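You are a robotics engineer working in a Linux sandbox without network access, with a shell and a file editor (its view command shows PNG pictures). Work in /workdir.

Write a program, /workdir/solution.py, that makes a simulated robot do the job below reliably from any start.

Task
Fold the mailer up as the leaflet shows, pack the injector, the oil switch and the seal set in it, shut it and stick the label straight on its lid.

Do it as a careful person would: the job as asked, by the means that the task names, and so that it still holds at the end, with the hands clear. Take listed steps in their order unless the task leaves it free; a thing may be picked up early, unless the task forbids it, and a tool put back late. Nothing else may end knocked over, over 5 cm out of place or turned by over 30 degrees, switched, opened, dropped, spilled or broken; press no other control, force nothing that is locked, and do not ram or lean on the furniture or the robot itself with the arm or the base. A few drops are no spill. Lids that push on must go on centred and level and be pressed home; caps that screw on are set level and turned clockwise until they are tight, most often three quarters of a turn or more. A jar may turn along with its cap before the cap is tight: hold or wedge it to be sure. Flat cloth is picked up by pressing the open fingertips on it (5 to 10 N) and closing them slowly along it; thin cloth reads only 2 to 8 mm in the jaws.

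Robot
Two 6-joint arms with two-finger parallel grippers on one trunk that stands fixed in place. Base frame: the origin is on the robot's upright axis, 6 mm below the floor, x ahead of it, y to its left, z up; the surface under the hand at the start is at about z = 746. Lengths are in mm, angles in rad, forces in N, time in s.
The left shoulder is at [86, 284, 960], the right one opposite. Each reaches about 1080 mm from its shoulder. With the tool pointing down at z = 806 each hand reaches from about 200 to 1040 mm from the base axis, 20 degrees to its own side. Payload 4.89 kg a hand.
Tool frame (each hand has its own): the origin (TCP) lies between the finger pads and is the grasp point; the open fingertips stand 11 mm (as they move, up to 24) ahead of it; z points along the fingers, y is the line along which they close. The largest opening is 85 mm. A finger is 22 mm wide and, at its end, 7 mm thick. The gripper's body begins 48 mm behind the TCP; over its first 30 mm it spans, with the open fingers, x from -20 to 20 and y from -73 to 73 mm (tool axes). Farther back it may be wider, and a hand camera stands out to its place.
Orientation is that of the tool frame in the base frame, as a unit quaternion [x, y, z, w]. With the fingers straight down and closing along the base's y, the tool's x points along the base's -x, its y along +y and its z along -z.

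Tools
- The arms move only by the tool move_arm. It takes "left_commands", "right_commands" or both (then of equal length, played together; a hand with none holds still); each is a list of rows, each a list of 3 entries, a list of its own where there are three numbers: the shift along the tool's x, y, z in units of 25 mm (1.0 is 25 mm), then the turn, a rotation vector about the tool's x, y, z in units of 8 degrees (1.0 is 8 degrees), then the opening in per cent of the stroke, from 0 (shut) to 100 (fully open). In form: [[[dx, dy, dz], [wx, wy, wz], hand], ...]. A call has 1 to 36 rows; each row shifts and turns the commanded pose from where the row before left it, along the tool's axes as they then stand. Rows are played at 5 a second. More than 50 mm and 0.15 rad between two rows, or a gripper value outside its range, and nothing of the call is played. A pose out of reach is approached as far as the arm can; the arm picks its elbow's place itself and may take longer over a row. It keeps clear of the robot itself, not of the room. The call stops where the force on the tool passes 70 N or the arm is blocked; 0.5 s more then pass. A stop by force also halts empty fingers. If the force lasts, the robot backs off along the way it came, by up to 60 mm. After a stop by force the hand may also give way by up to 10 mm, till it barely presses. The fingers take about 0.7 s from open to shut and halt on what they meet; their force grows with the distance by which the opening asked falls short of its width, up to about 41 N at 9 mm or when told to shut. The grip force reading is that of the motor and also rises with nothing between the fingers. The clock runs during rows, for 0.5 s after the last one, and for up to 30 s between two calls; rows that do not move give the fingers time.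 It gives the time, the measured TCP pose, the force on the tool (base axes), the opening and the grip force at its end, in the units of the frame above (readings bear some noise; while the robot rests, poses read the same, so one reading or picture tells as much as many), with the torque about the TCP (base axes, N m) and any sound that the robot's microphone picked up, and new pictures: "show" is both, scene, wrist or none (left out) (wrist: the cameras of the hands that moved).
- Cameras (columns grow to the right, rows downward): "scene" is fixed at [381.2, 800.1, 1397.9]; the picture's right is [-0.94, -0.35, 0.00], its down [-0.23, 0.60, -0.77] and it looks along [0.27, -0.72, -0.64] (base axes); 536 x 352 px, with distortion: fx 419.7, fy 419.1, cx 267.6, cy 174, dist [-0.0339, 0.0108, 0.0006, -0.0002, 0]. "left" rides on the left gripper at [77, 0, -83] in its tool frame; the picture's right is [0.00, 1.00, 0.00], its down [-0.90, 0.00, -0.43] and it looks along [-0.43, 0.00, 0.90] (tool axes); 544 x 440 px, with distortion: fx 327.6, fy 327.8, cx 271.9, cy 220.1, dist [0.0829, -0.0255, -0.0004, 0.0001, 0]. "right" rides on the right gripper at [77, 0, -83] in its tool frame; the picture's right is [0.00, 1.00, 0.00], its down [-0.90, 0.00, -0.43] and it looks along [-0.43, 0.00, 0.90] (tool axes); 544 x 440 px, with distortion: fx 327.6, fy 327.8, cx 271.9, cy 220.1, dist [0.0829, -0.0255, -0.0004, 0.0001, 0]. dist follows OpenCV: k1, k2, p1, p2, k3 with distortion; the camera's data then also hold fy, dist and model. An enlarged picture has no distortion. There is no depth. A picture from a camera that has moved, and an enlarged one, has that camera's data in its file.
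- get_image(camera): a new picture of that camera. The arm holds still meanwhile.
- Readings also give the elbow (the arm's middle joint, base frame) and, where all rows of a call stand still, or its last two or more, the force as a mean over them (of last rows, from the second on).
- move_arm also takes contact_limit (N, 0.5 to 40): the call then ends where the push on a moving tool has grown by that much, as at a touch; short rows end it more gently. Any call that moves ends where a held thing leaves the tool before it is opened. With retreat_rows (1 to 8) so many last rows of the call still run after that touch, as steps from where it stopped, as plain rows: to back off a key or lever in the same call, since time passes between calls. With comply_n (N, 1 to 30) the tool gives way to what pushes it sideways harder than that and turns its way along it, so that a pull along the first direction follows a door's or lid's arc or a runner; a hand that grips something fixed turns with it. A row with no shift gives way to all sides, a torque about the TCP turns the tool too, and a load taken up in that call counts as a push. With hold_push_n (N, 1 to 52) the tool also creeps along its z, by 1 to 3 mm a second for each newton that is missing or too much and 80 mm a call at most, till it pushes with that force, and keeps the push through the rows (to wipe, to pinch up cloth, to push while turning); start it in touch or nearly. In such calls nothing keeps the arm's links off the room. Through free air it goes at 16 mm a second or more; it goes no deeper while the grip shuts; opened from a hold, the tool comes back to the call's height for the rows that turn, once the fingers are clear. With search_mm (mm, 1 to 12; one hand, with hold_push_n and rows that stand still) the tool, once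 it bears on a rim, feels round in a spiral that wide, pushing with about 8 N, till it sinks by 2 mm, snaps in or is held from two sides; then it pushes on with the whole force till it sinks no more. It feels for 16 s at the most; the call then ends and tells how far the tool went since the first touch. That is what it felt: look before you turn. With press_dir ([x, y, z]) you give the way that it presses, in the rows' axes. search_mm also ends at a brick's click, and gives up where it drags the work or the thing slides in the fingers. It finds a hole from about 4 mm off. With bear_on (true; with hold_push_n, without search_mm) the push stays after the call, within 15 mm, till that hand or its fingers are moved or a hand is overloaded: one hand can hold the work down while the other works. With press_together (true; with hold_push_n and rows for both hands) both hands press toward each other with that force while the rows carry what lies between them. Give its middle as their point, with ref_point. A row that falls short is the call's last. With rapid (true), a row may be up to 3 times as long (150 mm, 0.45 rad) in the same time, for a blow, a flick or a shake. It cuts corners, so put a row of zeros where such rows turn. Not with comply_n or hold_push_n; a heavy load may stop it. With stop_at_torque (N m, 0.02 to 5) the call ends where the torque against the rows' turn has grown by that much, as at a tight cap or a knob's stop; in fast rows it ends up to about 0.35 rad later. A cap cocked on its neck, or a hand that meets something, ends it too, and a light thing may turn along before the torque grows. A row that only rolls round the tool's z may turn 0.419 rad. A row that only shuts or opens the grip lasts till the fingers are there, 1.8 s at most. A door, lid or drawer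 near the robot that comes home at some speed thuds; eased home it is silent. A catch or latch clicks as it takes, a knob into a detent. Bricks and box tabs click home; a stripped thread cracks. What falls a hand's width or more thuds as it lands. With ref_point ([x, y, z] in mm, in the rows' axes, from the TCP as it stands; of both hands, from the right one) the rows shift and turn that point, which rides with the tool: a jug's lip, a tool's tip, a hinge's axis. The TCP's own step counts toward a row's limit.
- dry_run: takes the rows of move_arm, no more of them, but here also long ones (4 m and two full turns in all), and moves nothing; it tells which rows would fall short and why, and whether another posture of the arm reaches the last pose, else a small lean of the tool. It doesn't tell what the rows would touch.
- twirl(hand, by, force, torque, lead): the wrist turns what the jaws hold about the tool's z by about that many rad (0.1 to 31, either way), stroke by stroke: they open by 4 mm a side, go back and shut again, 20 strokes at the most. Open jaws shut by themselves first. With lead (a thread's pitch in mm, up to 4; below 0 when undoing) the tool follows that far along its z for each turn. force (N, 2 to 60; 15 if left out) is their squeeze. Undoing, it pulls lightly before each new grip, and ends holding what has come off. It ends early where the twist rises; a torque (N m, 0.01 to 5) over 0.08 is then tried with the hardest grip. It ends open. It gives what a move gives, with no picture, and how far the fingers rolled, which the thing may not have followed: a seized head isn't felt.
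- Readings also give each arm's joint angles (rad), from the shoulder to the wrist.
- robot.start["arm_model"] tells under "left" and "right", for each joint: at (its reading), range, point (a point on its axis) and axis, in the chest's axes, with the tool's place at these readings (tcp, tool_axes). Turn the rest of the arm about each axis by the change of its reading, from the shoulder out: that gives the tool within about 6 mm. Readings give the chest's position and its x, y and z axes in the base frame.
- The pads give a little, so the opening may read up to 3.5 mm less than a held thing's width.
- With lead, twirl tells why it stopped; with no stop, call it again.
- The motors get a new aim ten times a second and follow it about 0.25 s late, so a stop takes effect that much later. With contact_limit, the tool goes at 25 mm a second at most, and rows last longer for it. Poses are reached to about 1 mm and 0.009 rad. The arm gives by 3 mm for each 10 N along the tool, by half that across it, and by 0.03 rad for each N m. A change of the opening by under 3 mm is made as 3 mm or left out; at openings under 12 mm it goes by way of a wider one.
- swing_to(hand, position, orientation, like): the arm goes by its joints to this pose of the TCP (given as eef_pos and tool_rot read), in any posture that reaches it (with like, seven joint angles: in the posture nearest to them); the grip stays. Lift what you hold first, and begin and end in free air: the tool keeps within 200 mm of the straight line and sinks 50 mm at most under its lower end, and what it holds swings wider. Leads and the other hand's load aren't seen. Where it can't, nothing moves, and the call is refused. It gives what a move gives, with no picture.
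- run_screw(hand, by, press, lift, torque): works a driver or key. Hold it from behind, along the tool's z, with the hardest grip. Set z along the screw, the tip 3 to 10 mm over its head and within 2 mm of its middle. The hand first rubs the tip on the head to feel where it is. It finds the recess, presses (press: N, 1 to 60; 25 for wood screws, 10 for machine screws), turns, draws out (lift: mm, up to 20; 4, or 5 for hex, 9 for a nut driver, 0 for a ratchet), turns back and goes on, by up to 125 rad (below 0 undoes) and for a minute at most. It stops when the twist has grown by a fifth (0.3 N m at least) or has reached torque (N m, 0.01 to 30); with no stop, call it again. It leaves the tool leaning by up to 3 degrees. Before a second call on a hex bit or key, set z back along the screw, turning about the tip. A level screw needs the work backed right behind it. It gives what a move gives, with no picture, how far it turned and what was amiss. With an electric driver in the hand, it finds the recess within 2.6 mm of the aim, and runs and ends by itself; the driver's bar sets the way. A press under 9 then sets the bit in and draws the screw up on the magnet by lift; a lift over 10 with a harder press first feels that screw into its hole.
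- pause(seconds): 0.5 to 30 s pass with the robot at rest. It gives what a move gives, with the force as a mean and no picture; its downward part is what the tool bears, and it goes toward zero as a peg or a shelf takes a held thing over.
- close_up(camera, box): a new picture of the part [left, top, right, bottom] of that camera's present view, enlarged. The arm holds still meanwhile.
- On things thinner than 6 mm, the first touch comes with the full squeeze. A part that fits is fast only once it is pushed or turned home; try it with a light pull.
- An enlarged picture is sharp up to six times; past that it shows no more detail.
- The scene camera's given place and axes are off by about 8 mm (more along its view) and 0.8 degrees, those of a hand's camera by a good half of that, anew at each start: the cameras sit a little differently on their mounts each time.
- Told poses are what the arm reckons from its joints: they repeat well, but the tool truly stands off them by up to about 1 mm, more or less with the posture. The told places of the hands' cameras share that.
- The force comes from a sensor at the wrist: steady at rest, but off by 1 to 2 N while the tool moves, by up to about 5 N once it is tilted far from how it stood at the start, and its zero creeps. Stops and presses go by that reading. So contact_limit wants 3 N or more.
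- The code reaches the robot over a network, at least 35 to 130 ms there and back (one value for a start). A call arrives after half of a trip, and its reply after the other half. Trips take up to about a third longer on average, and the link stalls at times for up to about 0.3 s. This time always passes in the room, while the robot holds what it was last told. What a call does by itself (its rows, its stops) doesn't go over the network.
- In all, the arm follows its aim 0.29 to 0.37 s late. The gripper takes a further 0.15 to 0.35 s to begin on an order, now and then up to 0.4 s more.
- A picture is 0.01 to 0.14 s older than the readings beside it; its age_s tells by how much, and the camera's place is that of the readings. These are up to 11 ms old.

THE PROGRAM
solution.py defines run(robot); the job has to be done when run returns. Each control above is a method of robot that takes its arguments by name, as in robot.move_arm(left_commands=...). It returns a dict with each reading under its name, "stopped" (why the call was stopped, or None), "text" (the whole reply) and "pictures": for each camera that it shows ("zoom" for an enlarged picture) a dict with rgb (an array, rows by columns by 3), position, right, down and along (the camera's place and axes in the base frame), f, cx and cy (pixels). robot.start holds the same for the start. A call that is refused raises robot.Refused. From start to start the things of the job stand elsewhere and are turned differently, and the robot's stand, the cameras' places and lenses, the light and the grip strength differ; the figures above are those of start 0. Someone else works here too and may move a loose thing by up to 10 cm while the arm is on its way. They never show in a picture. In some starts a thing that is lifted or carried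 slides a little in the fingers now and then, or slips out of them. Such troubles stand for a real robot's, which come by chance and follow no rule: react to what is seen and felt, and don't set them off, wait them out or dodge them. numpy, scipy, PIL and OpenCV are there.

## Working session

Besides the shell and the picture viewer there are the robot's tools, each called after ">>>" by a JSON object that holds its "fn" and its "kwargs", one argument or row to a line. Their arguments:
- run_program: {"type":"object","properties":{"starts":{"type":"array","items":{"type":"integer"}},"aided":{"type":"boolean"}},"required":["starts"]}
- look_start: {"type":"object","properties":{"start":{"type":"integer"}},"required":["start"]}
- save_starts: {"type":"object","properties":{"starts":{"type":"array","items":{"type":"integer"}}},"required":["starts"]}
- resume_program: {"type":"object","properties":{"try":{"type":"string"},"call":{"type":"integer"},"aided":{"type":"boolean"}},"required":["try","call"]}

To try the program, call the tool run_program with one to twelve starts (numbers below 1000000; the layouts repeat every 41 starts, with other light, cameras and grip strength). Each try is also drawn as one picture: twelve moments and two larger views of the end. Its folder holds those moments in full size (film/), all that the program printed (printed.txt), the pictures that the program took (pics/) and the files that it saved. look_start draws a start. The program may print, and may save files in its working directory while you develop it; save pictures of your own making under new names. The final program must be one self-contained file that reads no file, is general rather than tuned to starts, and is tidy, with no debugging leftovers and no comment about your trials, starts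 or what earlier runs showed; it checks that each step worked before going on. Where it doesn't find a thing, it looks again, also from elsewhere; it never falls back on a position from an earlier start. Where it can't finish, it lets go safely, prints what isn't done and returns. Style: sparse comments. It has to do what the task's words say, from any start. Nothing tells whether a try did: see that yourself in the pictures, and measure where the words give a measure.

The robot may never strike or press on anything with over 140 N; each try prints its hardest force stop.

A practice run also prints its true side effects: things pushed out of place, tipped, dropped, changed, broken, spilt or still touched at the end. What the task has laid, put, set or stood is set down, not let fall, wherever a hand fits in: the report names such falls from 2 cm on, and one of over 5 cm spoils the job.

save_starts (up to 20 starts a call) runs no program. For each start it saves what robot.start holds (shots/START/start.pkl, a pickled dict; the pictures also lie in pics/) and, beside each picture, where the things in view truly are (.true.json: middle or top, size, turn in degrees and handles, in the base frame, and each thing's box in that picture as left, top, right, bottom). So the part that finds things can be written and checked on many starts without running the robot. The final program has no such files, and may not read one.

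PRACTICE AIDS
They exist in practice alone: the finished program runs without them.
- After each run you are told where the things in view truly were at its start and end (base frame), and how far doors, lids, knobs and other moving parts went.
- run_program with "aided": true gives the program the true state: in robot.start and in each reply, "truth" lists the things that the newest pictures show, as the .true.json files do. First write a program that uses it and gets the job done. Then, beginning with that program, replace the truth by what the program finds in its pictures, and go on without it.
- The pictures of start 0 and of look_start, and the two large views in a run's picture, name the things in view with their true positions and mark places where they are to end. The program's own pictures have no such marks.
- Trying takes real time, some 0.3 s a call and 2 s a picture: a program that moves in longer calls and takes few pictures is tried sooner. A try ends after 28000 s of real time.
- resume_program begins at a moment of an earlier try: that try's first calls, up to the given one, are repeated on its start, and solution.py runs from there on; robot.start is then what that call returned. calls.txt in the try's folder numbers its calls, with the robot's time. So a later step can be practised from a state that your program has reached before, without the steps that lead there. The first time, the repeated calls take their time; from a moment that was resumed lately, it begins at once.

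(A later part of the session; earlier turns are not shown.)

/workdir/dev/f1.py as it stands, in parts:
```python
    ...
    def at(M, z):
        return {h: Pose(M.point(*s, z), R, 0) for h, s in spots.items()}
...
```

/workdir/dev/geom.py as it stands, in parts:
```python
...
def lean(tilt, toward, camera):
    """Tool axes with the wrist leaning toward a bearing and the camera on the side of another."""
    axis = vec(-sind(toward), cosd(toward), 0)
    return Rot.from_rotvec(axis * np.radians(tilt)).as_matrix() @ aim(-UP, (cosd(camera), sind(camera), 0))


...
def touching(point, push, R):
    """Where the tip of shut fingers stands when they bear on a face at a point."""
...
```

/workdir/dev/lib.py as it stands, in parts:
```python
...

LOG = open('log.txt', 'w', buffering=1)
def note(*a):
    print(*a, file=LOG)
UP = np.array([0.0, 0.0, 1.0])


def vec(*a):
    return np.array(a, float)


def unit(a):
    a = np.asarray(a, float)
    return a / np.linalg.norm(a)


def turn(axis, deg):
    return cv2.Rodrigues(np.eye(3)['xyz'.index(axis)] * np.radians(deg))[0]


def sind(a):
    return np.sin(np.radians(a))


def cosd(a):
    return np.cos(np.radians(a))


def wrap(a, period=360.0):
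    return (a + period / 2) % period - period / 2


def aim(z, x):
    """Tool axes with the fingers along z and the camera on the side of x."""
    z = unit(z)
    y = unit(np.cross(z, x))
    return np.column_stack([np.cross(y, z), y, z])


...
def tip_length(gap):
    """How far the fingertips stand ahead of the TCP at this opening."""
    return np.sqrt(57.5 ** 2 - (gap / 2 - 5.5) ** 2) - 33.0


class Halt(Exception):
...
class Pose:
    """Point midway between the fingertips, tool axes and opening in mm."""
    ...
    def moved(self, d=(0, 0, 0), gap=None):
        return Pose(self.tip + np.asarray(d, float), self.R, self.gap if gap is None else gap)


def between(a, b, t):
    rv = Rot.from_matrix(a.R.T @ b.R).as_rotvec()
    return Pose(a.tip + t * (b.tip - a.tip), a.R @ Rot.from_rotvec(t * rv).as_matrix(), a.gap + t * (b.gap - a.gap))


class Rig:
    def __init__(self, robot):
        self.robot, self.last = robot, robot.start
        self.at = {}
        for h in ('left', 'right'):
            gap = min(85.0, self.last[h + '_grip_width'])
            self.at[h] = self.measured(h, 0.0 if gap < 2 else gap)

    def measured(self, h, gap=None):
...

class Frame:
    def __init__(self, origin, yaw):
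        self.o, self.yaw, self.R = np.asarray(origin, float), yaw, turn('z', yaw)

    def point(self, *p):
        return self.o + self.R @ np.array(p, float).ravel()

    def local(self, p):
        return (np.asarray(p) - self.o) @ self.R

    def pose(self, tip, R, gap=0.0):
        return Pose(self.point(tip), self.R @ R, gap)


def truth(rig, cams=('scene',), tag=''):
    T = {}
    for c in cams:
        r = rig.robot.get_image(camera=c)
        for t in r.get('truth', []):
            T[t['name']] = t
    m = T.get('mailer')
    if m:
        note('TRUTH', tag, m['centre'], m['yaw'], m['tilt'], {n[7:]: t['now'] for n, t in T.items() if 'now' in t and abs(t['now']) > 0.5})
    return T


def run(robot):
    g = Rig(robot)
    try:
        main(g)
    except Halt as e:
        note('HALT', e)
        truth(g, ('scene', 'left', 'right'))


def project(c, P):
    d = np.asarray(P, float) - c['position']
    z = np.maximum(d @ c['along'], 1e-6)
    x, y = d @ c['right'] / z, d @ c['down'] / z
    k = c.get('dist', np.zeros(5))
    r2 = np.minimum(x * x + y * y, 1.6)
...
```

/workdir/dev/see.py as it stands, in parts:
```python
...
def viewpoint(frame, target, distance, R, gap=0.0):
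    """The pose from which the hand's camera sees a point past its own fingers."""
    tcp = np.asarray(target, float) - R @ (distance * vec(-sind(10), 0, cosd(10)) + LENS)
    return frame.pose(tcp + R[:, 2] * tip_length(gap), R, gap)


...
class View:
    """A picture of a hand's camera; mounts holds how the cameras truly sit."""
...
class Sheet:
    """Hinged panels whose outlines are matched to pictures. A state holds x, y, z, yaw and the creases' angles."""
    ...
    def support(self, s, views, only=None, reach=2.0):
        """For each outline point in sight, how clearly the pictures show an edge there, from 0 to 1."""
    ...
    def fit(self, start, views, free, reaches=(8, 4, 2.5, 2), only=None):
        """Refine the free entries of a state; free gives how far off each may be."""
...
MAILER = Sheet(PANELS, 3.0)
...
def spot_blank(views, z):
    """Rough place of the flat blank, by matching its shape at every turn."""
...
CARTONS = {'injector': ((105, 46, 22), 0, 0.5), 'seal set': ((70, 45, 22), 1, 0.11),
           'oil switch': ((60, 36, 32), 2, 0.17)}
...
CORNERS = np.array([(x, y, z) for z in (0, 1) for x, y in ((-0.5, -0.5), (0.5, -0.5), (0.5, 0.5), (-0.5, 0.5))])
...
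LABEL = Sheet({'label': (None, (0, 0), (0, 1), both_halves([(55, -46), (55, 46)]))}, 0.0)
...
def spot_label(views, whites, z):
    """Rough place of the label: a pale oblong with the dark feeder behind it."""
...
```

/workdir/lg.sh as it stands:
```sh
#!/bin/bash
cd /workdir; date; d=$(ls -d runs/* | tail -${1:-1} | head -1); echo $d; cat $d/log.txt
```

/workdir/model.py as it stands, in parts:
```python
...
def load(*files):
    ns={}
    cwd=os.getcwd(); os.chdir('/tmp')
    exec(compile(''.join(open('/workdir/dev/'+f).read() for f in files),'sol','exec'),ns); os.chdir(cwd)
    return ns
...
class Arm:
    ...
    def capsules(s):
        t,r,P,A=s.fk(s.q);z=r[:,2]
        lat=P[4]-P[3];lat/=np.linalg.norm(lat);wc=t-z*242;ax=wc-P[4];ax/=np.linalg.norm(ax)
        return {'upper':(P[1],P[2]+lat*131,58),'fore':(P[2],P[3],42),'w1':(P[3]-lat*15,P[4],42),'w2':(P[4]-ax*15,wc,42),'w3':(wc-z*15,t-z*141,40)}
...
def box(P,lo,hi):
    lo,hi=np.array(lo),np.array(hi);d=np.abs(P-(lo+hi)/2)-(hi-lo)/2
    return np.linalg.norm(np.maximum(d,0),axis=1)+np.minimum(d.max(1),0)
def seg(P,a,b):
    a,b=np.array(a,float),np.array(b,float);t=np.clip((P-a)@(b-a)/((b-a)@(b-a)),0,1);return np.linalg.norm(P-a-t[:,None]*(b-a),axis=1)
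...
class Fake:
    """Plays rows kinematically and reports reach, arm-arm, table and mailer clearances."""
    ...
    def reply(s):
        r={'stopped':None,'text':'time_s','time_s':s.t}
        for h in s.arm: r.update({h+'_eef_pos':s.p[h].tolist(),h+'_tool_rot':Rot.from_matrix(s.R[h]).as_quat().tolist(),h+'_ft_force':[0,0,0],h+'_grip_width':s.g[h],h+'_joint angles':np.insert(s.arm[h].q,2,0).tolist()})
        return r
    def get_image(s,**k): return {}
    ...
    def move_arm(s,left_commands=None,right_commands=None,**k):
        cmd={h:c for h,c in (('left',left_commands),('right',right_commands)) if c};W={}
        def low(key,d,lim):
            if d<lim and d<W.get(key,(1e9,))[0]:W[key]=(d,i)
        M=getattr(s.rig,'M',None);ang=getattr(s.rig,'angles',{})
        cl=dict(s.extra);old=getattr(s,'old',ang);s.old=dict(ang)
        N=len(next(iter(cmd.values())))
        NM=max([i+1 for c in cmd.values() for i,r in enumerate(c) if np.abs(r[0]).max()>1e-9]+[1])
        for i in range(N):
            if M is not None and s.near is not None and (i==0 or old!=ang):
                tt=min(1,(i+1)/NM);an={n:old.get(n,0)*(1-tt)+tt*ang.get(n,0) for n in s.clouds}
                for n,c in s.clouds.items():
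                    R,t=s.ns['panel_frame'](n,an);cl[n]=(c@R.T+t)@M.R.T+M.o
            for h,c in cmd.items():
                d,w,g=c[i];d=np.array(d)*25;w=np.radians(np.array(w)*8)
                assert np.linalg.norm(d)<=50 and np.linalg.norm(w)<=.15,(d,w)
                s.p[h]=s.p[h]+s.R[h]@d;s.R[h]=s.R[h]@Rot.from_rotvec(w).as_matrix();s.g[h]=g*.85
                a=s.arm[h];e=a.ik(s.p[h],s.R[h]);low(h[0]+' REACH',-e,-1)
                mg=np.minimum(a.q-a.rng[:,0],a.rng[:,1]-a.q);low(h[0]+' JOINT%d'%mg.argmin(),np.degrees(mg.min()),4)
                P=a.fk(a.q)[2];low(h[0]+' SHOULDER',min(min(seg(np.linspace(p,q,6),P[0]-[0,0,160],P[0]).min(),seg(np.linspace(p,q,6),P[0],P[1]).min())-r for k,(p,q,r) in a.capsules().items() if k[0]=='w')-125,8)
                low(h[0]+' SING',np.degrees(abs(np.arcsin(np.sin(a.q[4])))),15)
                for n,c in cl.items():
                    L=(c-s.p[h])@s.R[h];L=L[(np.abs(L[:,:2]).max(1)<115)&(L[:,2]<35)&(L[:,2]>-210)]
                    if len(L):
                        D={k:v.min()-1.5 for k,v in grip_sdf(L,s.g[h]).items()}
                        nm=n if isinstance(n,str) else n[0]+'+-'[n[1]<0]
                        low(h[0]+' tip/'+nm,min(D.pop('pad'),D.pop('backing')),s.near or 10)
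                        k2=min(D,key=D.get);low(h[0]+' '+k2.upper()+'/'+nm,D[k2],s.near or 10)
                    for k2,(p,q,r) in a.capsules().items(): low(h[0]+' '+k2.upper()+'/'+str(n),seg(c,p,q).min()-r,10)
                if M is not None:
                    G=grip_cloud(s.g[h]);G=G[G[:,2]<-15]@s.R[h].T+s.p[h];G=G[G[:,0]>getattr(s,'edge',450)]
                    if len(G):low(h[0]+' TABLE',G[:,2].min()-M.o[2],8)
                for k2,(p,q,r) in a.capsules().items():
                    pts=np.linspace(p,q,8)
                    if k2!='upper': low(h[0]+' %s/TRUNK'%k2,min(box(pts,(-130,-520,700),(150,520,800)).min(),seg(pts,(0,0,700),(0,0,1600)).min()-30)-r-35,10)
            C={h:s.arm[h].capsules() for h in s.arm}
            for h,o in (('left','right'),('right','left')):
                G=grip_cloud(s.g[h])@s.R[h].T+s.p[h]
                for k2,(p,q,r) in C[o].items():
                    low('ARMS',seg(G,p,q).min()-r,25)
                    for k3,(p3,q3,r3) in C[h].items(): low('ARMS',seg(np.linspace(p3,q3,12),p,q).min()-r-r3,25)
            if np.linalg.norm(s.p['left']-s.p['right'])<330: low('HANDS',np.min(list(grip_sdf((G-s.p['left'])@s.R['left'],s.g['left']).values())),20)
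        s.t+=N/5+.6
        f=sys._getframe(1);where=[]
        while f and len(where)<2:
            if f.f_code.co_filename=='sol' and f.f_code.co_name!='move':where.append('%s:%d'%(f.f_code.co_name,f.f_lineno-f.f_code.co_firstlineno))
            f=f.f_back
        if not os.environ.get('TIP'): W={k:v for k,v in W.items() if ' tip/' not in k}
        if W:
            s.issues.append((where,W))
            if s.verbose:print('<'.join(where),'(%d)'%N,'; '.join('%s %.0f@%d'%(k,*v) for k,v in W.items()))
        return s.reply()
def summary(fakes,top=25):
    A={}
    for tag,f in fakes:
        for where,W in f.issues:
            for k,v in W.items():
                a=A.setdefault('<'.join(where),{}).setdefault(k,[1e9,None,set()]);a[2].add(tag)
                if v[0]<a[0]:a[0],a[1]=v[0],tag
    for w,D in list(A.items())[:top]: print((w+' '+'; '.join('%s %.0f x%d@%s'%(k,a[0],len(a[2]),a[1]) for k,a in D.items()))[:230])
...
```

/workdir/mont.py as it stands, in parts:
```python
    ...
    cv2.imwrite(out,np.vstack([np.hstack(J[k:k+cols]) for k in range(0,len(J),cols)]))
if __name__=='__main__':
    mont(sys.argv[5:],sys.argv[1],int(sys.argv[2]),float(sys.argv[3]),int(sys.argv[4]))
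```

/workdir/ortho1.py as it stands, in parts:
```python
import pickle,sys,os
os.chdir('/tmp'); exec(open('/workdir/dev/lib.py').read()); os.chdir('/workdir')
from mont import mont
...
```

View /tmp/a.png

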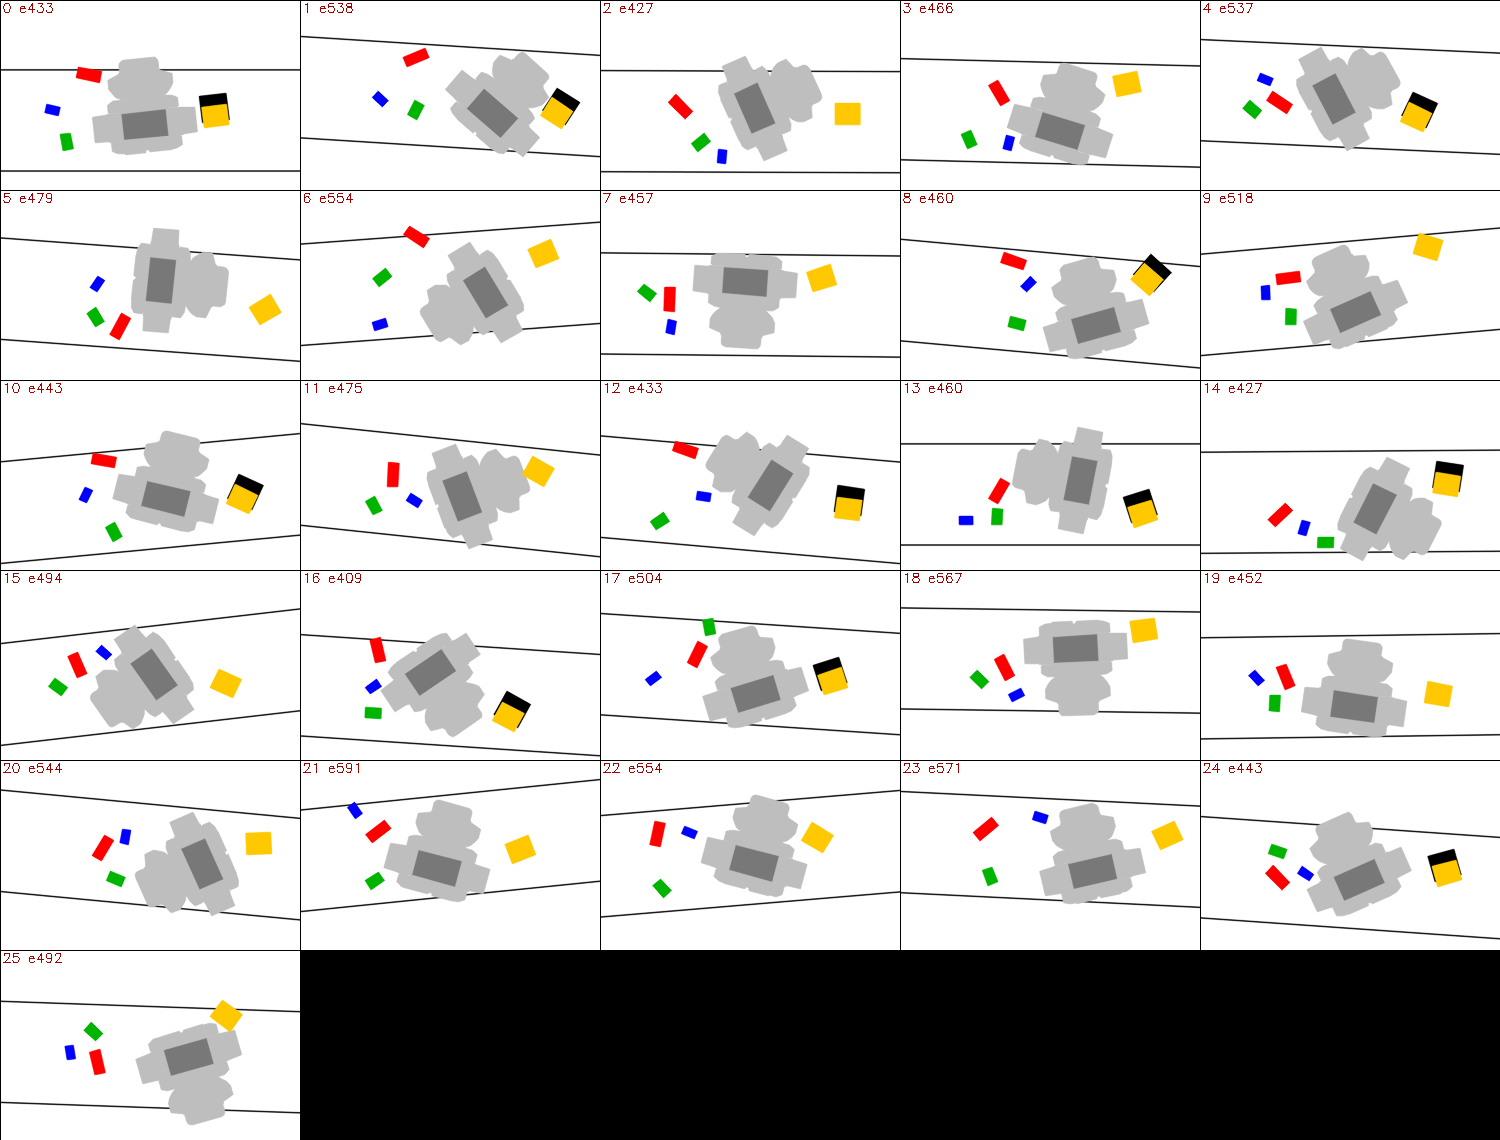

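```bash
cd /workdir && mkdir -p old && cp -r dev old/dev2 && rm dev/e?.py && python3 - <<'E'
s=open('dev/lib.py').read()
s=s.replace("""LOG = open('log.txt', 'w', buffering=1)
def note(*a):
    print(*a, file=LOG)
UP = np.array([0.0, 0.0, 1.0])
""","""UP = np.array([0.0, 0.0, 1.0])
HAND = {1: 'right', -1: 'left'}
""")
s=s[:s.index("class Rig:")]+'''class Frame:
    def __init__(self, origin, yaw):
        self.o, self.yaw, self.R = np.asarray(origin, float), yaw, turn('z', yaw)

    def point(self, *p):
        return self.o + self.R @ np.array(p, float).ravel()

    def local(self, p):
        return (np.asarray(p) - self.o) @ self.R

    def pose(self, tip, R, gap=0.0):
        return Pose(self.point(tip), self.R @ R, gap)


class Rig:
    def __init__(self, robot):
        self.robot, self.last = robot, robot.start
        self.at = {h: self.measured(h, min(85.0, self.width(h))) for h in HAND.values()}
        self.clicks = 0

    def measured(self, h, gap=None):
        gap = self.at[h].gap if gap is None else gap
        R = Rot.from_quat(self.last[h + '_tool_rot']).as_matrix()
        return Pose(np.array(self.last[h + '_eef_pos']) + R[:, 2] * tip_length(gap), R, gap)

    def force(self, h):
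        return np.array(self.last[h + '_ft_force'])

    def width(self, h):
        return self.last[h + '_grip_width']

    def move(self, paths, speed=170.0, rest=0, **options):
        """Play way points for one hand or both, then rows at rest. Tells whether a touch ended the move."""
        paths = {h: [p] if isinstance(p, Pose) else list(p) for h, p in paths.items()}
        track = {h: [self.at[h]] for h in paths}
        for k in range(max(len(p) for p in paths.values())):
            legs = {h: (track[h][-1], p[min(k, len(p) - 1)]) for h, p in paths.items()}
            n = max(max(np.linalg.norm(b.tip - a.tip) / min(speed / 5, 42), abs(b.gap - a.gap) / 30,
                        Rot.from_matrix(a.R.T @ b.R).magnitude() / 0.14) for a, b in legs.values())
            n = max(1, int(np.ceil(n - 1e-6)))
            for h, (a, b) in legs.items():
                track[h] += [between(a, b, (i + 1) / n) for i in range(n)]
        track = {h: t[1:] + [t[-1]] * rest for h, t in track.items()}
        rows = {h + '_commands': [[(a.R.T @ (b.tcp - a.tcp) / 25).tolist(),
                                   (Rot.from_matrix(a.R.T @ b.R).as_rotvec(degrees=True) / 8).tolist(),
                                   float(np.clip(b.gap / 0.85, 0, 100))] for a, b in zip([self.at[h]] + t, t[:36])]
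                for h, t in track.items()}
        self.last = self.robot.move_arm(**rows, **options)
        text, total = self.last['text'], len(next(iter(track.values())))
        self.clicks += sum(line.count('click') for line in text.splitlines() if line.startswith('heard'))
        short = 'out of reach' in text
        cut = re.search(r'row (\\d+)', text) if short or self.last['stopped'] else None
        played = min(total, int(cut.group(1)) if cut else 36)
        for h, t in track.items():
            self.at[h] = self.measured(h, t[played - 1].gap) if short or self.last['stopped'] else t[played - 1]
        log(self, paths)  # DEBUG
        if 'as much as was asked' in text:
            return True
        if short:
            raise Halt('a pose is out of reach')
        if self.last['stopped'] and 'left the tool' not in text:
            raise Halt('the arm was stopped: %s' % self.last['stopped'])
        ahead = {h: t[played - bool(cut):] for h, t in track.items()}
        return bool(played < total or cut) and self.move(ahead, speed, **options)
'''
open('dev/lib.py','w').write(s)
E
cat > dev/dbg.py <<'E'


import pickle, time, traceback
LOG = open('log.txt', 'w', buffering=1)
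def note(*a):
    print(*a, file=LOG)
def fake(g): return type(g.robot).__name__=='Fake'
def short(n):
    return (n if isinstance(n,str) else 'RL'[n[1]<0]+n[0]).replace('mailer ','').replace('right ','R').replace('left ','L').replace(' wall','').replace('wall ','').replace('lid wing','wing').replace(' flap','').replace('ack ear','e').replace('ront ear','e')
def log(g, hands):
    r = g.last
    extra = [l for l in r['text'].split('\n') if not l.startswith(('time_s', 'left_', 'right_', 'chest', 'left joints', 'right joints'))]
    s = 't=%.1f' % r['time_s']
    M = g.M if getattr(g,'box',None) else Frame((0, 0, 0), 0)
    f = lambda a: ','.join('%.0f' % x for x in a)
    for h in hands:
        m = g.measured(h)
        s += ' | %s %s e %s F %s g %.1f' % (h[0], f(M.local(m.tip)), f((m.tip - g.at[h].tip) @ M.R), f(g.force(h) @ M.R), r[h + '_grip_width'])
    note(s.replace('-0,','0,').replace('-0 ','0 '), *[e[:110] for e in extra])
class Spy:
    def __init__(s, robot): s.r=robot; s.start=robot.start; s.Refused=robot.Refused; s.n=0; s.T={}; s.all={}
    def __getattr__(s, name):
        def call(**k):
            s.n+=1; r=getattr(s.r,name)(**k)
            if name=='move_arm': s.T={}
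            if r.get('pictures'):
                s.T.update({t['name']:t for t in r.get('truth',[])}); s.all.update(s.T)
            return r
        return call
def versus(g,tag,keys=()):
    """Compare the belief with the truth of the newest pictures."""
    if fake(g): return
    T=g.robot.T; m=T.get('mailer'); A={short(n):t['now'] for n,t in T.items() if 'now' in t}
    s='SEE %s'%tag
    if m: s+=' err %.1f,%.1f,%.1f %.1fd t%d'%(*g.M.local(vec(*m['centre'])-UP*1.5),wrap(m['yaw']-g.M.yaw),m['tilt'])
    s+=''.join(' %s=%.0f/%s'%(short(k),g.box[k],'%.0f'%A.pop(short(k)) if short(k) in A else '?') for k in keys)
    note(s,'|',' '.join('%s=%.0f'%kv for kv in sorted(A.items()) if abs(kv[1])>1.5 and abs(kv[1]-90)>3.5))
def tell(g,tag,*cams):
    if fake(g): return
    for c in cams: g.robot.get_image(camera=c)
    versus(g,tag)
def keep(g,views):
    if fake(g): return
    pickle.dump(dict(views=[(v.hand,v.raw) for v in views],poses={h:vars(g.measured(h)) for h in g.at},T=dict(g.robot.T),state=freeze(g)),open('v%03d.pkl'%g.robot.n,'wb'))
def freeze(g):
    def f(x):
        if isinstance(x,Pose): return ('Pose',x.tip.tolist(),x.R.tolist(),x.gap)
        if isinstance(x,Frame): return ('Frame',x.o.tolist(),float(x.yaw))
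        if isinstance(x,dict): return {k:f(v) for k,v in x.items()}
        if isinstance(x,np.ndarray): return ('array',x.tolist())
        return x.item() if isinstance(x,np.generic) else x
    return f({k:v for k,v in vars(g).items() if k not in('robot','last')})
def thaw(x):
    if isinstance(x,dict): return {k:thaw(v) for k,v in x.items()}
    if isinstance(x,tuple) and x[0]=='Pose': return Pose(x[1],np.array(x[2]),x[3])
    if isinstance(x,tuple) and x[0]=='Frame': return Frame(*x[1:])
    if isinstance(x,tuple) and x[0]=='array': return np.array(x[1])
    return x
def run(robot):
    g = Job(Spy(robot))
    names=[f.__name__ for _,f in STEPS]
    if RESUME: vars(g).update(thaw(RESUME[1])); g.robot.n=RESUME[0]
    try:
        for _,f in STEPS[names.index(FIRST):names.index(LAST)+1]:
            note('STAGE',f.__name__,g.robot.n,'t=%.0f'%g.last['time_s'])
            open('s_%s.txt'%f.__name__,'w').write(repr((g.robot.n,freeze(g))))
            f(g)
        note('DONE',g.robot.n,'t=%.0f'%g.last['time_s'])
        open('s_next.txt','w').write(repr((g.robot.n,freeze(g))))
    except Halt as e:
        note('HALT', e)
    except Exception:
        note('CRASH', traceback.format_exc())
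    if g.box: tell(g,'end','scene','left','right')
E
sed -i 's/        self.place = vec(\*picture\[.position.\])/        self.raw = dict(picture)  # DEBUG\n&/' dev/see.py
cat >> dev/geom.py <<'E'
def slant(side, tilt, toward, camera):
    """As lean, with bearings given for the right hand and mirrored for the left."""
    return lean(tilt, *[a if side > 0 else 180 - a for a in (toward, camera)])


def tilted(side, out, forward):
    """Tool axes with the camera toward the robot, leaning outward from the mailer and toward the robot."""
    return turn('y', side * out) @ turn('x', forward) @ lean(0, 0, -90)
E
cat > dev/place.py <<'E'


PLACE = dict(x=15, y=15, yaw=5)


class Job(Rig):
    """The robot and what it knows of the scene."""

    def __init__(self, robot):
        super().__init__(robot)
        self.mounts, self.cartons = {}, {}
        self.box = self.edge = self.label = self.whites = None

    @property
    def M(self):
        return frame_of(self.box)

    def look(self, paths=None, hands=None):
        if paths:
            self.move(paths, speed=200, rest=2)
        poses = {h: self.measured(h) for h in self.at}
        views = [View(h, self.robot.get_image(camera=h)['pictures'][h], self.mounts, poses) for h in hands or paths]
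        keep(self, views)  # DEBUG
        return views


def frame_of(state):
    return Frame((state['x'], state['y'], state['z']), state['yaw'])


def over(g, hand, goal, height=130):
    """A way to the goal that first rises to this height above the table."""
    level = g.box['z'] + height
    return [p.moved(UP * max(0, level - p.tip[2])) for p in (g.at[hand], goal)] + [goal]


def overviews(g):
    """Pairs of pictures of the whole table, from one vantage after another."""
    room = Frame((0, 0, 740), -90)
    for across, ahead, distance, tilt in ((270, 565, 540, 0), (270, 830, 570, 18), (470, 720, 500, 10),
                                          (170, 720, 480, 10)):
        poses = {HAND[s]: viewpoint(room, (s * across, ahead, 0), distance, lean(tilt, -90, -90)) for s in HAND}
        yield g.look({h: [g.at[h].moved(UP * max(0, 1010 - g.at[h].tip[2])), p] for h, p in poses.items()})


def find_blank(g, z):
    views = []
    for pair in overviews(g):
        views += pair
        if len(views) > 2:
            state = MAILER.fit(spot_blank(views, z), views, dict(PLACE, z=10), (12, 8, 5))
            if MAILER.support(state, views, reach=5).sum() > 200:
                return state, views
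    raise Halt('the flat mailer was not found')


def middle(g):
    """A frame at the middle of the flat blank."""
    return Frame(g.M.point(0, 50, 0), g.M.yaw)


def survey(g):
    g.box, views = find_blank(g, 741)
    square = Frame(middle(g).o, -90)
    for across, tilt, toward, camera in ((50, 28, -45, -20), (60, 34, -35, -150)):
        views += g.look({HAND[s]: viewpoint(square, (s * across, 0, 0), 380, slant(s, tilt, toward, camera))
                         for s in HAND})
    mounts = {(h, i): 4 if i < 3 else 0.5 for h in g.at for i in range(6)}
    g.box = MAILER.fit(g.box, views, {**PLACE, 'z': 10, **mounts}, (12, 7, 4))
    g.move({h: [p.moved(UP * 100), p] for h, p in finger_spots(square, g.box['z'] - square.o[2] + 16).items()})
    g.move({h: p.moved(UP * -19) for h, p in g.at.items()}, speed=30, rest=1)
    if min(g.force(h)[2] for h in g.at) < 3:
        g.move({h: p.moved(UP * -7) for h, p in g.at.items()}, speed=30, rest=1)
    g.box['z'] = np.mean([g.measured(h).tip[2] for h in g.at]) - 3.2
    g.move({h: p.moved(UP * 60) for h, p in g.at.items()})
    g.box = MAILER.fit(g.box, views, {**PLACE, **mounts}, (5, 3, 2, 2))
    g.mounts.update({k: g.box.pop(k) for k in mounts})
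    g.whites, z = card_colour(views, g.box), g.box['z']
    more = overviews(g)
    while not find_things(g, views):
        pair = next(more, None)
        if pair is None:
            raise Halt('the table edge, the label or a carton was not found')
        views += pair
    close = g.look({HAND[s]: over(g, HAND[s], g.edge.pose((s * 200, 90, 220), lean(0, 0, -90))) for s in HAND})
    g.edge = table_edge(close, z, g.edge) or g.edge
    versus(g, 'survey edge %.0f %.1f' % (g.edge.o[0], g.edge.yaw))  # DEBUG


def find_things(g, views):
    z = g.box['z']
    g.edge, g.label = table_edge(views[:2] + views[8:], z), spot_label(views[:4] + views[8:], g.whites, z)
    if not (g.edge and g.label):
        return False
    g.label = LABEL.fit(g.label, views, dict(PLACE, z=2))
    g.cartons = {name: find_carton(views, g.whites, name, z, lambda p: on_table(g, p), 9) for name in CARTONS}
    return all(g.cartons.values())


def on_table(g, p):
    return 0 < g.edge.local(p)[1] < 620 and abs(p[1]) < 750


def outside(frame, size, P):
    """Distance of points from an oblong that is centred in a frame."""
    return np.linalg.norm(np.maximum(abs(frame.local(P)[..., :2]) - vec(*size[:2]) / 2, 0), axis=-1)


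FEEDER = (120, 118, 75)
OVERHANG = 20.0


def feeder(g):
    return Frame(frame_of(g.label).point(0, 36, -FEEDER[2]), g.label['yaw'])


def workplace(g):
    """Where the mailer is folded: left of the feeder, with its front over the table's edge."""
    corners = g.edge.local([feeder(g).point(c * (120, 164, 0)) for c in CORNERS])
    return Frame(g.edge.point(min(0, corners[:, 0].min() - 300), OVERHANG, 0), g.edge.yaw)


def outlines(path):
    """Points on the blank's rim along a path of its middle; a path's rows are x, y, z, yaw."""
    rim = MAILER.spot[MAILER.cut][::3] - (0, 50, 0)
    return np.array([rim @ turn('z', p[3]).T + p[:3] for p in path])


def plan_slide(g):
    """A path to the workplace that keeps off the feeder and off what stands at the back of the table."""
    start, work = vec(*middle(g).o, g.M.yaw), workplace(g)
    yaw = start[3] + wrap(work.yaw - start[3])
    pivot, goal = work.point(0, 160, 0), vec(*work.point(0, 50, 0), yaw)
    routes = [[start, goal]]
    for bearing in (-90, -120, -150, 180, -60):
        for length in (10, 60, 130):
            aside = start + (*work.R @ vec(cosd(bearing), sind(bearing), 0) * length, 0)
            routes += [[start, aside, goal], [start, aside, vec(*pivot, start[3]), vec(*pivot, yaw), goal]]
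    best = []
    for route in routes:
        path = np.vstack([start] + [np.linspace(a, b, 2 + int(np.linalg.norm((b - a) * (1, 1, 1, 3)) / 14))[1:]
                                    for a, b in zip(route, route[1:])])
        rim = outlines(path)
        room = outside(feeder(g), FEEDER, rim).min(1)
        cell = np.clip(g.M.local(rim[g.edge.local(rim)[..., 1] > 440])[:, :2] * 2 + 700, 0, 1399).astype(int)
        strays = (MAILER.raster[cell[:, 1], cell[:, 0]] == 255).sum()
        near_edge = np.maximum(0, 60 - g.edge.local(path[1:, :3])[:, 1]).sum()
        best.append((10 * np.maximum(0, 25 - room).sum() + 5 * strays + near_edge + len(path), len(best), path))
    return min(best)[2]


def finger_spots(frame, height):
    return {HAND[s]: above(frame, (s * 105, 0), tilted(s, 8, 0), height) for s in HAND}


def above(frame, spot, R, height):
    """Shut fingers whose lowest point is this high over a spot."""
    return frame.pose(touching((*spot, height), -UP, R), R)


def slide(g, path):
    """Press both hands on the blank and take it along the path."""
    path = path - (0, 0, 0, (path[:, 3].max() + path[:, 3].min()) / 2 + 90)
    steps = [finger_spots(Frame(p[:3], p[3]), -4) for p in path]
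    g.move({h: over(g, h, p.moved(UP * 13)) for h, p in steps[0].items()})
    g.move(steps[0], speed=35)
    # The fingers trail behind their aim, so the stroke runs on a little.
    steps.append({h: p.moved(4.5 * unit(p.tip - steps[-2][h].tip)) for h, p in steps[-1].items()})
    g.move({h: [s[h] for s in steps[1:]] for h in g.at}, speed=110, rest=1)
    g.move({h: [p.moved(UP * 12), p.moved(UP * 40)] for h, p in g.at.items()})


def locate_blank(g):
    square = Frame(middle(g).o, -90)
    views = g.look({HAND[s]: over(g, HAND[s], viewpoint(square, (s * 90, 0, 0), 380, tilted(s, 12, 0))) for s in HAND})
    state = MAILER.fit(g.box, views, PLACE, (16, 10, 5, 2.5, 2))
    note('support %.2f' % MAILER.support(state, views).mean())  # DEBUG
    if MAILER.support(state, views).mean() < 0.6:
        state = dict(find_blank(g, g.box['z'])[0], z=g.box['z'])
    g.box = state
    versus(g, 'blank')  # DEBUG


def place_blank(g):
    for _ in range(10):
        work = workplace(g)
        off = work.local(g.M.o)
        note('off', off.round(1), round(wrap(g.M.yaw - work.yaw), 1))  # DEBUG
        if abs(off[0]) < 15 and abs(off[1]) + 4 * abs(wrap(g.M.yaw - work.yaw)) < 6:
            return
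        path = plan_slide(g)
        rim = outlines(path)
        clear_away(g, np.vstack([*rim, rim[-1] - 30 * work.R[:, 0]]))
        strokes = np.ceil(abs(path[-1, 3] - path[0, 3]) / 70 + 1e-6)
        path = path[abs(path[:, 3] - path[0, 3]) <= abs(path[-1, 3] - path[0, 3]) / strokes + 3]
        slide(g, path)
        x, y, _ = Frame(path[-1, :3], path[-1, 3]).point(0, -50, 0)
        g.box.update(x=x, y=y, yaw=path[-1, 3])
        locate_blank(g)
    raise Halt('the flat mailer would not slide to the edge of the table')


def clear_away(g, swept):
    """Set aside the cartons that lie where the blank will pass."""
    for name in sorted(CARTONS, key=lambda n: -g.cartons[n].o[1]):
        size = CARTONS[name][0]
        for _ in range(4):
            if outside(g.cartons[name], size, swept).min() > 15:
                break
            grip = pick(g, name, across=True)
            carton = g.cartons[name]
            spots = [Frame(g.edge.point(-left, depth, 0), carton.yaw)
                     for left in range(300, 601, 15) for depth in range(90, 361, 15)]
            others = np.vstack([f.point(c * k * CARTONS[n][0]) for n, f in g.cartons.items() if n != name
                                for c in CORNERS[:4] for k in ((1, 1, 0), (0, 1, 0))])
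            spot = min(spots, key=lambda f: np.linalg.norm(f.o - carton.o) + 50 * (
                max(0, 40 - outside(f, size, swept).min()) + max(0, 50 - outside(f, size, others).min())
                + max(0, 500 - f.o[0])))
            goal = grip.moved(spot.o - carton.o)
            g.move({'left': [grip.moved(UP * 40), goal.moved(UP * 40), goal.moved(UP * 8)]})
            if holds(g, name, across=True):
                g.move({'left': goal}, speed=40)
                g.cartons[name] = spot
                let_go(g, 'left', 16)
            else:
                let_go(g, 'left', 16)
                seek_carton(g, name)
        else:
            raise Halt('the %s could not be set aside' % name)


def let_go(g, hand, wider):
    g.move({hand: g.at[hand].moved(gap=min(85, g.at[hand].gap + wider))}, rest=3)
    g.move({hand: g.at[hand].moved(UP * 90)})


def holds(g, name, across):
    return g.width('left') > CARTONS[name][0][across] - 3.2


def seek_carton(g, name):
    for views in overviews(g):
        found = find_carton(views, g.whites, name, g.box['z'], lambda p: on_table(g, p), 9)
        if found:
            g.cartons[name] = found
            return
    raise Halt('the %s was not found' % name)


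def pick(g, name, across, depth=14):
    """Grip a carton from above with the left hand, across its width or along its length."""
    size = CARTONS[name][0]

    def grip_pose():
        carton = g.cartons[name]
        camera = 180 + wrap(carton.yaw + (0 if across else 90) - 180, 180)
        return Pose(carton.point(0, 0, size[2] - depth), lean(0, 0, camera), min(85, size[across] + 22))

    for _ in range(7):
        hover = grip_pose().moved(UP * 100)
        views = g.look({'left': over(g, 'left', hover, 100)})
        found = find_carton(views, g.whites, name, g.box['z'], lambda p: on_table(g, p), 5)
        if not found:
            seek_carton(g, name)
            continue
        g.cartons[name] = found
        if not fake(g) and name in g.robot.T: note('pick', name, found.local(g.robot.T[name]['centre']).round(1), round(wrap(g.robot.T[name]['yaw'] - found.yaw, 180), 1))  # DEBUG
        grip = grip_pose()
        if np.linalg.norm((grip.tip - hover.tip)[:2]) > 25:
            continue
        g.move({'left': [grip.moved(UP * 60), grip.moved(UP * (depth + 12))]})
        if g.move({'left': grip}, speed=25, contact_limit=7):
            continue
        grip = grip.moved(gap=size[across] - 3)
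        g.move({'left': grip}, rest=4)
        note('grip', g.width('left'), g.last.get('left_finger_force'))  # DEBUG
        if holds(g, name, across):
            return grip
        let_go(g, 'left', 25)
    raise Halt('the %s could not be gripped' % name)
E
cat > dev/main.py <<'E'


STEPS = [('finding the things', survey), ('laying out the mailer', place_blank)]
E
cat > mk.py <<'E'
"""mk.py FIRST LAST [run]  -> debug solution.py;  mk.py final -> the finished one"""
import sys,re,glob,os,py_compile
os.chdir('/workdir')
FILES=[f for f in 'lib geom see place fold pack shut label main'.split() if os.path.exists(f'dev/{f}.py')]
s=''.join(open(f'dev/{f}.py').read() for f in FILES)
a=sys.argv[1:]
if a[0]=='final':
    s=''.join(l for l in s.splitlines(True) if '# DEBUG' not in l)
else:
    r=None
    if len(a)>2:
        d=glob.glob('runs/'+a[2]+'*')[0];f=f'{d}/s_{a[0]}.txt'
        r=open(f if os.path.exists(f) else d+'/s_next.txt').read();print('resume',d[5:],'call',eval(r)[0])
    s+=open('dev/dbg.py').read()+(open('dev/exp.py').read() if os.path.exists('dev/exp.py') else '')+f'\nFIRST,LAST={a[0]!r},{a[1]!r}\nRESUME={r}\n'
open('solution.py','w').write(s);py_compile.compile('solution.py',doraise=True);os.system('date')
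E
cat > off.py <<'E'
"""off.py FIRST LAST layouts... : kinematic check of the stages with perfect perception"""
import sys,os,pickle,model,numpy as np
from multiprocessing import Pool
FILES=[f+'.py' for f in 'lib geom see place fold pack shut label main dbg exp'.split() if os.path.exists(f'/workdir/dev/{f}.py')]
L=pickle.load(open('/workdir/layouts.pkl','rb'))
L[90]={**L[16],'edge':(400,-97)};L[91]={**L[16],'edge':(400,-83)};L[92]={**L[21],'edge':(600,-97)}
def one(n):
    ns=model.load(*FILES);l=L[n];Frame=ns['Frame'];z=l['z']
    f=model.Fake(ns,pickle.load(open(f'/workdir/shots/{n if n<90 else 16}/start.pkl','rb')),verbose=False);g=f.rig=ns['Job'](f)
    exec(open('/workdir/stubs.py').read(),ns)
    g.box=dict(zip(('x','y','yaw'),l['mailer']),z=z);g.label=dict(zip(('x','y','yaw'),l['label']),z=z+75);g.edge=f.edge=Frame((l['edge'][0],0,z),l['edge'][1])
    g.cartons={k:Frame((*l[k][:2],z),l[k][2]) for k in ns['CARTONS']};ns['G']=g
    F=ns['feeder'](g);P=np.mgrid[-60:61:10,-59:60:9.8,5:76:10].reshape(3,-1).T;P=P[(abs(P[:,0])>55)|(abs(P[:,1])>55)|(P[:,2]>70)]
    f.extra={'feeder':P@F.R.T+F.o,'label':np.mgrid[-55:56:10,-82:-59:7,75:76].reshape(3,-1).T@F.R.T+F.o}
    names=[s.__name__ for _,s in ns['STEPS']];t0=0
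    try:
        for i,(_,s) in enumerate(ns['STEPS'][:names.index(sys.argv[2])+1]):
            f.quiet=i<names.index(sys.argv[1])
            s(g)
            if f.quiet:t0=f.t
    except ns['Halt'] as e: print(n,'HALT',e)
    return n,f.issues,f.t-t0
if __name__=='__main__':
    R=Pool(2).map(one,[int(a) for a in sys.argv[3:]] or list(L))
    model.summary([(n,type('F',(),{'issues':i})) for n,i,t in R],40);print('time',[round(t) for _,_,t in R])
E
cat > stubs.py <<'E'
def _look(self,paths=None,hands=None):
    if paths: self.move(paths,speed=200,rest=2)
    return []
Job.look=_look
Sheet.fit=lambda s,start,views,free,*a,**k:{**{k:0.0 for k in free},**start}
Sheet.support=lambda s,*a,**k:np.ones(300)
def find_blank(g,z):
    o=overviews(g);next(o);next(o);return g.box,[]
def card_colour(*a): return None
def find_things(*a): return True
def table_edge(*a): return None
def find_carton(v,w,name,*a): return G.cartons[name]
def holds(*a,**k): return True
_survey=survey
def survey(g):
    z=g.box['z'];_survey(g);g.box['z']=z
STEPS[0]=('',survey)
E
python3 - <<'E'
s=open('/workdir/model.py').read()
s=s.replace("M=getattr(s.rig,'M',None);ang=getattr(s.rig,'angles',{})","M=s.rig.M;ang={k:v for k,v in s.rig.box.items() if k in s.clouds}")
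s=s.replace("G=G[G[:,0]>getattr(s,'edge',450)]","G=G[s.edge.local(G)[:,1]>0]")
s=s.replace("low(h[0]+' REACH',-e,-1)\n","low(h[0]+' REACH',-e,-1)\n                if s.quiet: continue\n")
s=s.replace("            C={h:s.arm[h].capsules()","            if s.quiet: continue\n            C={h:s.arm[h].capsules()")
s=s.replace("if M is not None and s.near is not None and (i==0","if not s.quiet and (i==0")
s=s.replace("                    for k2,(p,q,r) in a.capsules().items(): low(h[0]+' '+k2.upper()+'/'+str(n),seg(c,p,q).min()-r,10)\n","                allc=np.vstack(list(cl.values()))[::3]\n                for k2,(p,q,r) in a.capsules().items(): low(h[0]+' '+k2.upper()+'/things',seg(allc,p,q).min()-r,10)\n")
s=s.replace("h+'_ft_force':[0,0,0]","h+'_ft_force':[0,0,10]")
s=s.replace("f.f_code.co_name!='move'","f.f_code.co_name not in('move','look')").replace("        if W:\n","        if W and not s.quiet:\n")
s=s.replace("        for i in range(N):\n","        for i in range(min(N,NM+1)):\n")
open('/workdir/model.py','w').write(s)
E
mv dev/f1.py old/f1.py; time python3 off.py survey place_blank
```

```text
pick:11<clear_away:7 l REACH -917 x1@23; l JOINT2 0 x1@23; l JOINT1 0 x1@23
pick:21<clear_away:7 l REACH -917 x1@23; l JOINT1 0 x1@23; l JOINT3 0 x1@23
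pick:22<clear_away:7 l REACH -628 x1@23; l JOINT3 0 x1@23
pick:25<clear_away:7 l REACH -623 x1@23; l JOINT3 0 x1@23
clear_away:17<place_blank:9 l REACH -641 x1@23; l JOINT3 0 x1@23
clear_away:19<place_blank:9 l REACH -620 x1@23; l JOINT3 0 x1@23
let_go:1<clear_away:21 l REACH -619 x1@23; l JOINT3 0 x1@23
let_go:2<clear_away:21 l REACH -648 x1@23; l JOINT3 0 x1@23
slide:4<place_blank:12 l REACH -655 x1@23; l JOINT3 0 x1@23; l SHOULDER -10 x1@23
slide:5<place_blank:12 l REACH -534 x1@23; l JOINT3 0 x1@23
slide:8<place_blank:12 l REACH -553 x1@23; l JOINT3 0 x1@23; l SHOULDER -32 x1@23; l JOINT2 0 x1@23
slide:9<place_blank:12 l REACH -577 x1@23; l JOINT2 0 x1@23; l SHOULDER -32 x1@23
locate_blank:2<place_blank:15 l REACH -692 x1@23; l JOINT2 0 x1@23; l SHOULDER -32 x1@23; l JOINT5 0 x1@23
time [32, 47, 62, 43, 47, 70, 42, 55, 62, 30, 45, 61, 48, 67, 72, 58, 69, 30, 81, 30, 71, 44, 32, 60, 32, 68, 74, 83, 44]
real	0m26.069s
user	0m47.351s
sys	0m0.378s
```

```bash
cd /workdir && python3 - <<'E'
s=open('dev/place.py').read()
s=s.replace("if outside(g.cartons[name], size, swept).min() > 15:","if outside(g.cartons[name], size, swept).min() > 15 and stretch(g.cartons[name].o) < 0:")
s=s.replace('"""Set aside the cartons that lie where the blank will pass."""','"""Set aside the cartons that lie far off or where the blank will pass."""')
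s=s.replace("+ max(0, 500 - f.o[0])))","+ max(0, 500 - f.o[0]) + max(0, stretch(f.o) + 20)))")
s=s.replace("""            goal = grip.moved(spot.o - carton.o)
""","""            level = unit(grip.R[:, 1] * (1, 1, 0))
            x = np.cross(level, grip.R[:, 2])
            goal = Pose(grip.tip + spot.o - carton.o, aim(np.cross(x, level), x), grip.gap)
""")
s=s.replace("g.move({'left': goal}, speed=40)","g.move({'left': goal.moved(-UP)}, speed=20, contact_limit=6)")
s=s.replace("""        return Pose(carton.point(0, 0, size[2] - depth), lean(0, 0, camera), min(85, size[across] + 22))
""","""        x, y = SHOULDER - carton.o[:2]
        R = lean(np.clip(stretch(carton.o) / 4.3, 0, 35), np.degrees(np.arctan2(y, x)), camera)
        return Pose(carton.point(0, 0, max(size[2] - depth, 3 + 42 * abs(R[2, 1]))), R, min(85, size[across] + 22))
""")
s=s.replace('''def clear_away(''','''SHOULDER = vec(60, 420)


def stretch(p):
    """How far a point lies beyond the easy reach of the upright left hand."""
    return np.linalg.norm(p[:2] - SHOULDER) - 880


def clear_away(''')
open('dev/place.py','w').write(s)
E
python3 off.py survey place_blank 1 6 17 21 23
cat > lg.py <<'E'
"""lg.py regex [runprefix]: grep the logs of the newest run"""
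import sys,glob,re,os
os.chdir('/workdir');p=sys.argv[2] if len(sys.argv)>2 else sorted(glob.glob('runs/*'))[-1][5:8]
for d in sorted(glob.glob(f'runs/{p}*'),key=lambda d:int(d.split('start')[1])):
    print('==',d[5:]);t=open(d+'/log.txt').read()
    for l in t.split('CRASH')[0].splitlines():
        if re.search(sys.argv[1]+'|HALT',l):print(l[:190])
    if 'CRASH' in t:print(t[t.index('CRASH'):][:1500])
E
python3 mk.py survey place_blank
```

```text
time [62, 58, 45, 59, 60]
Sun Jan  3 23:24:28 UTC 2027
```

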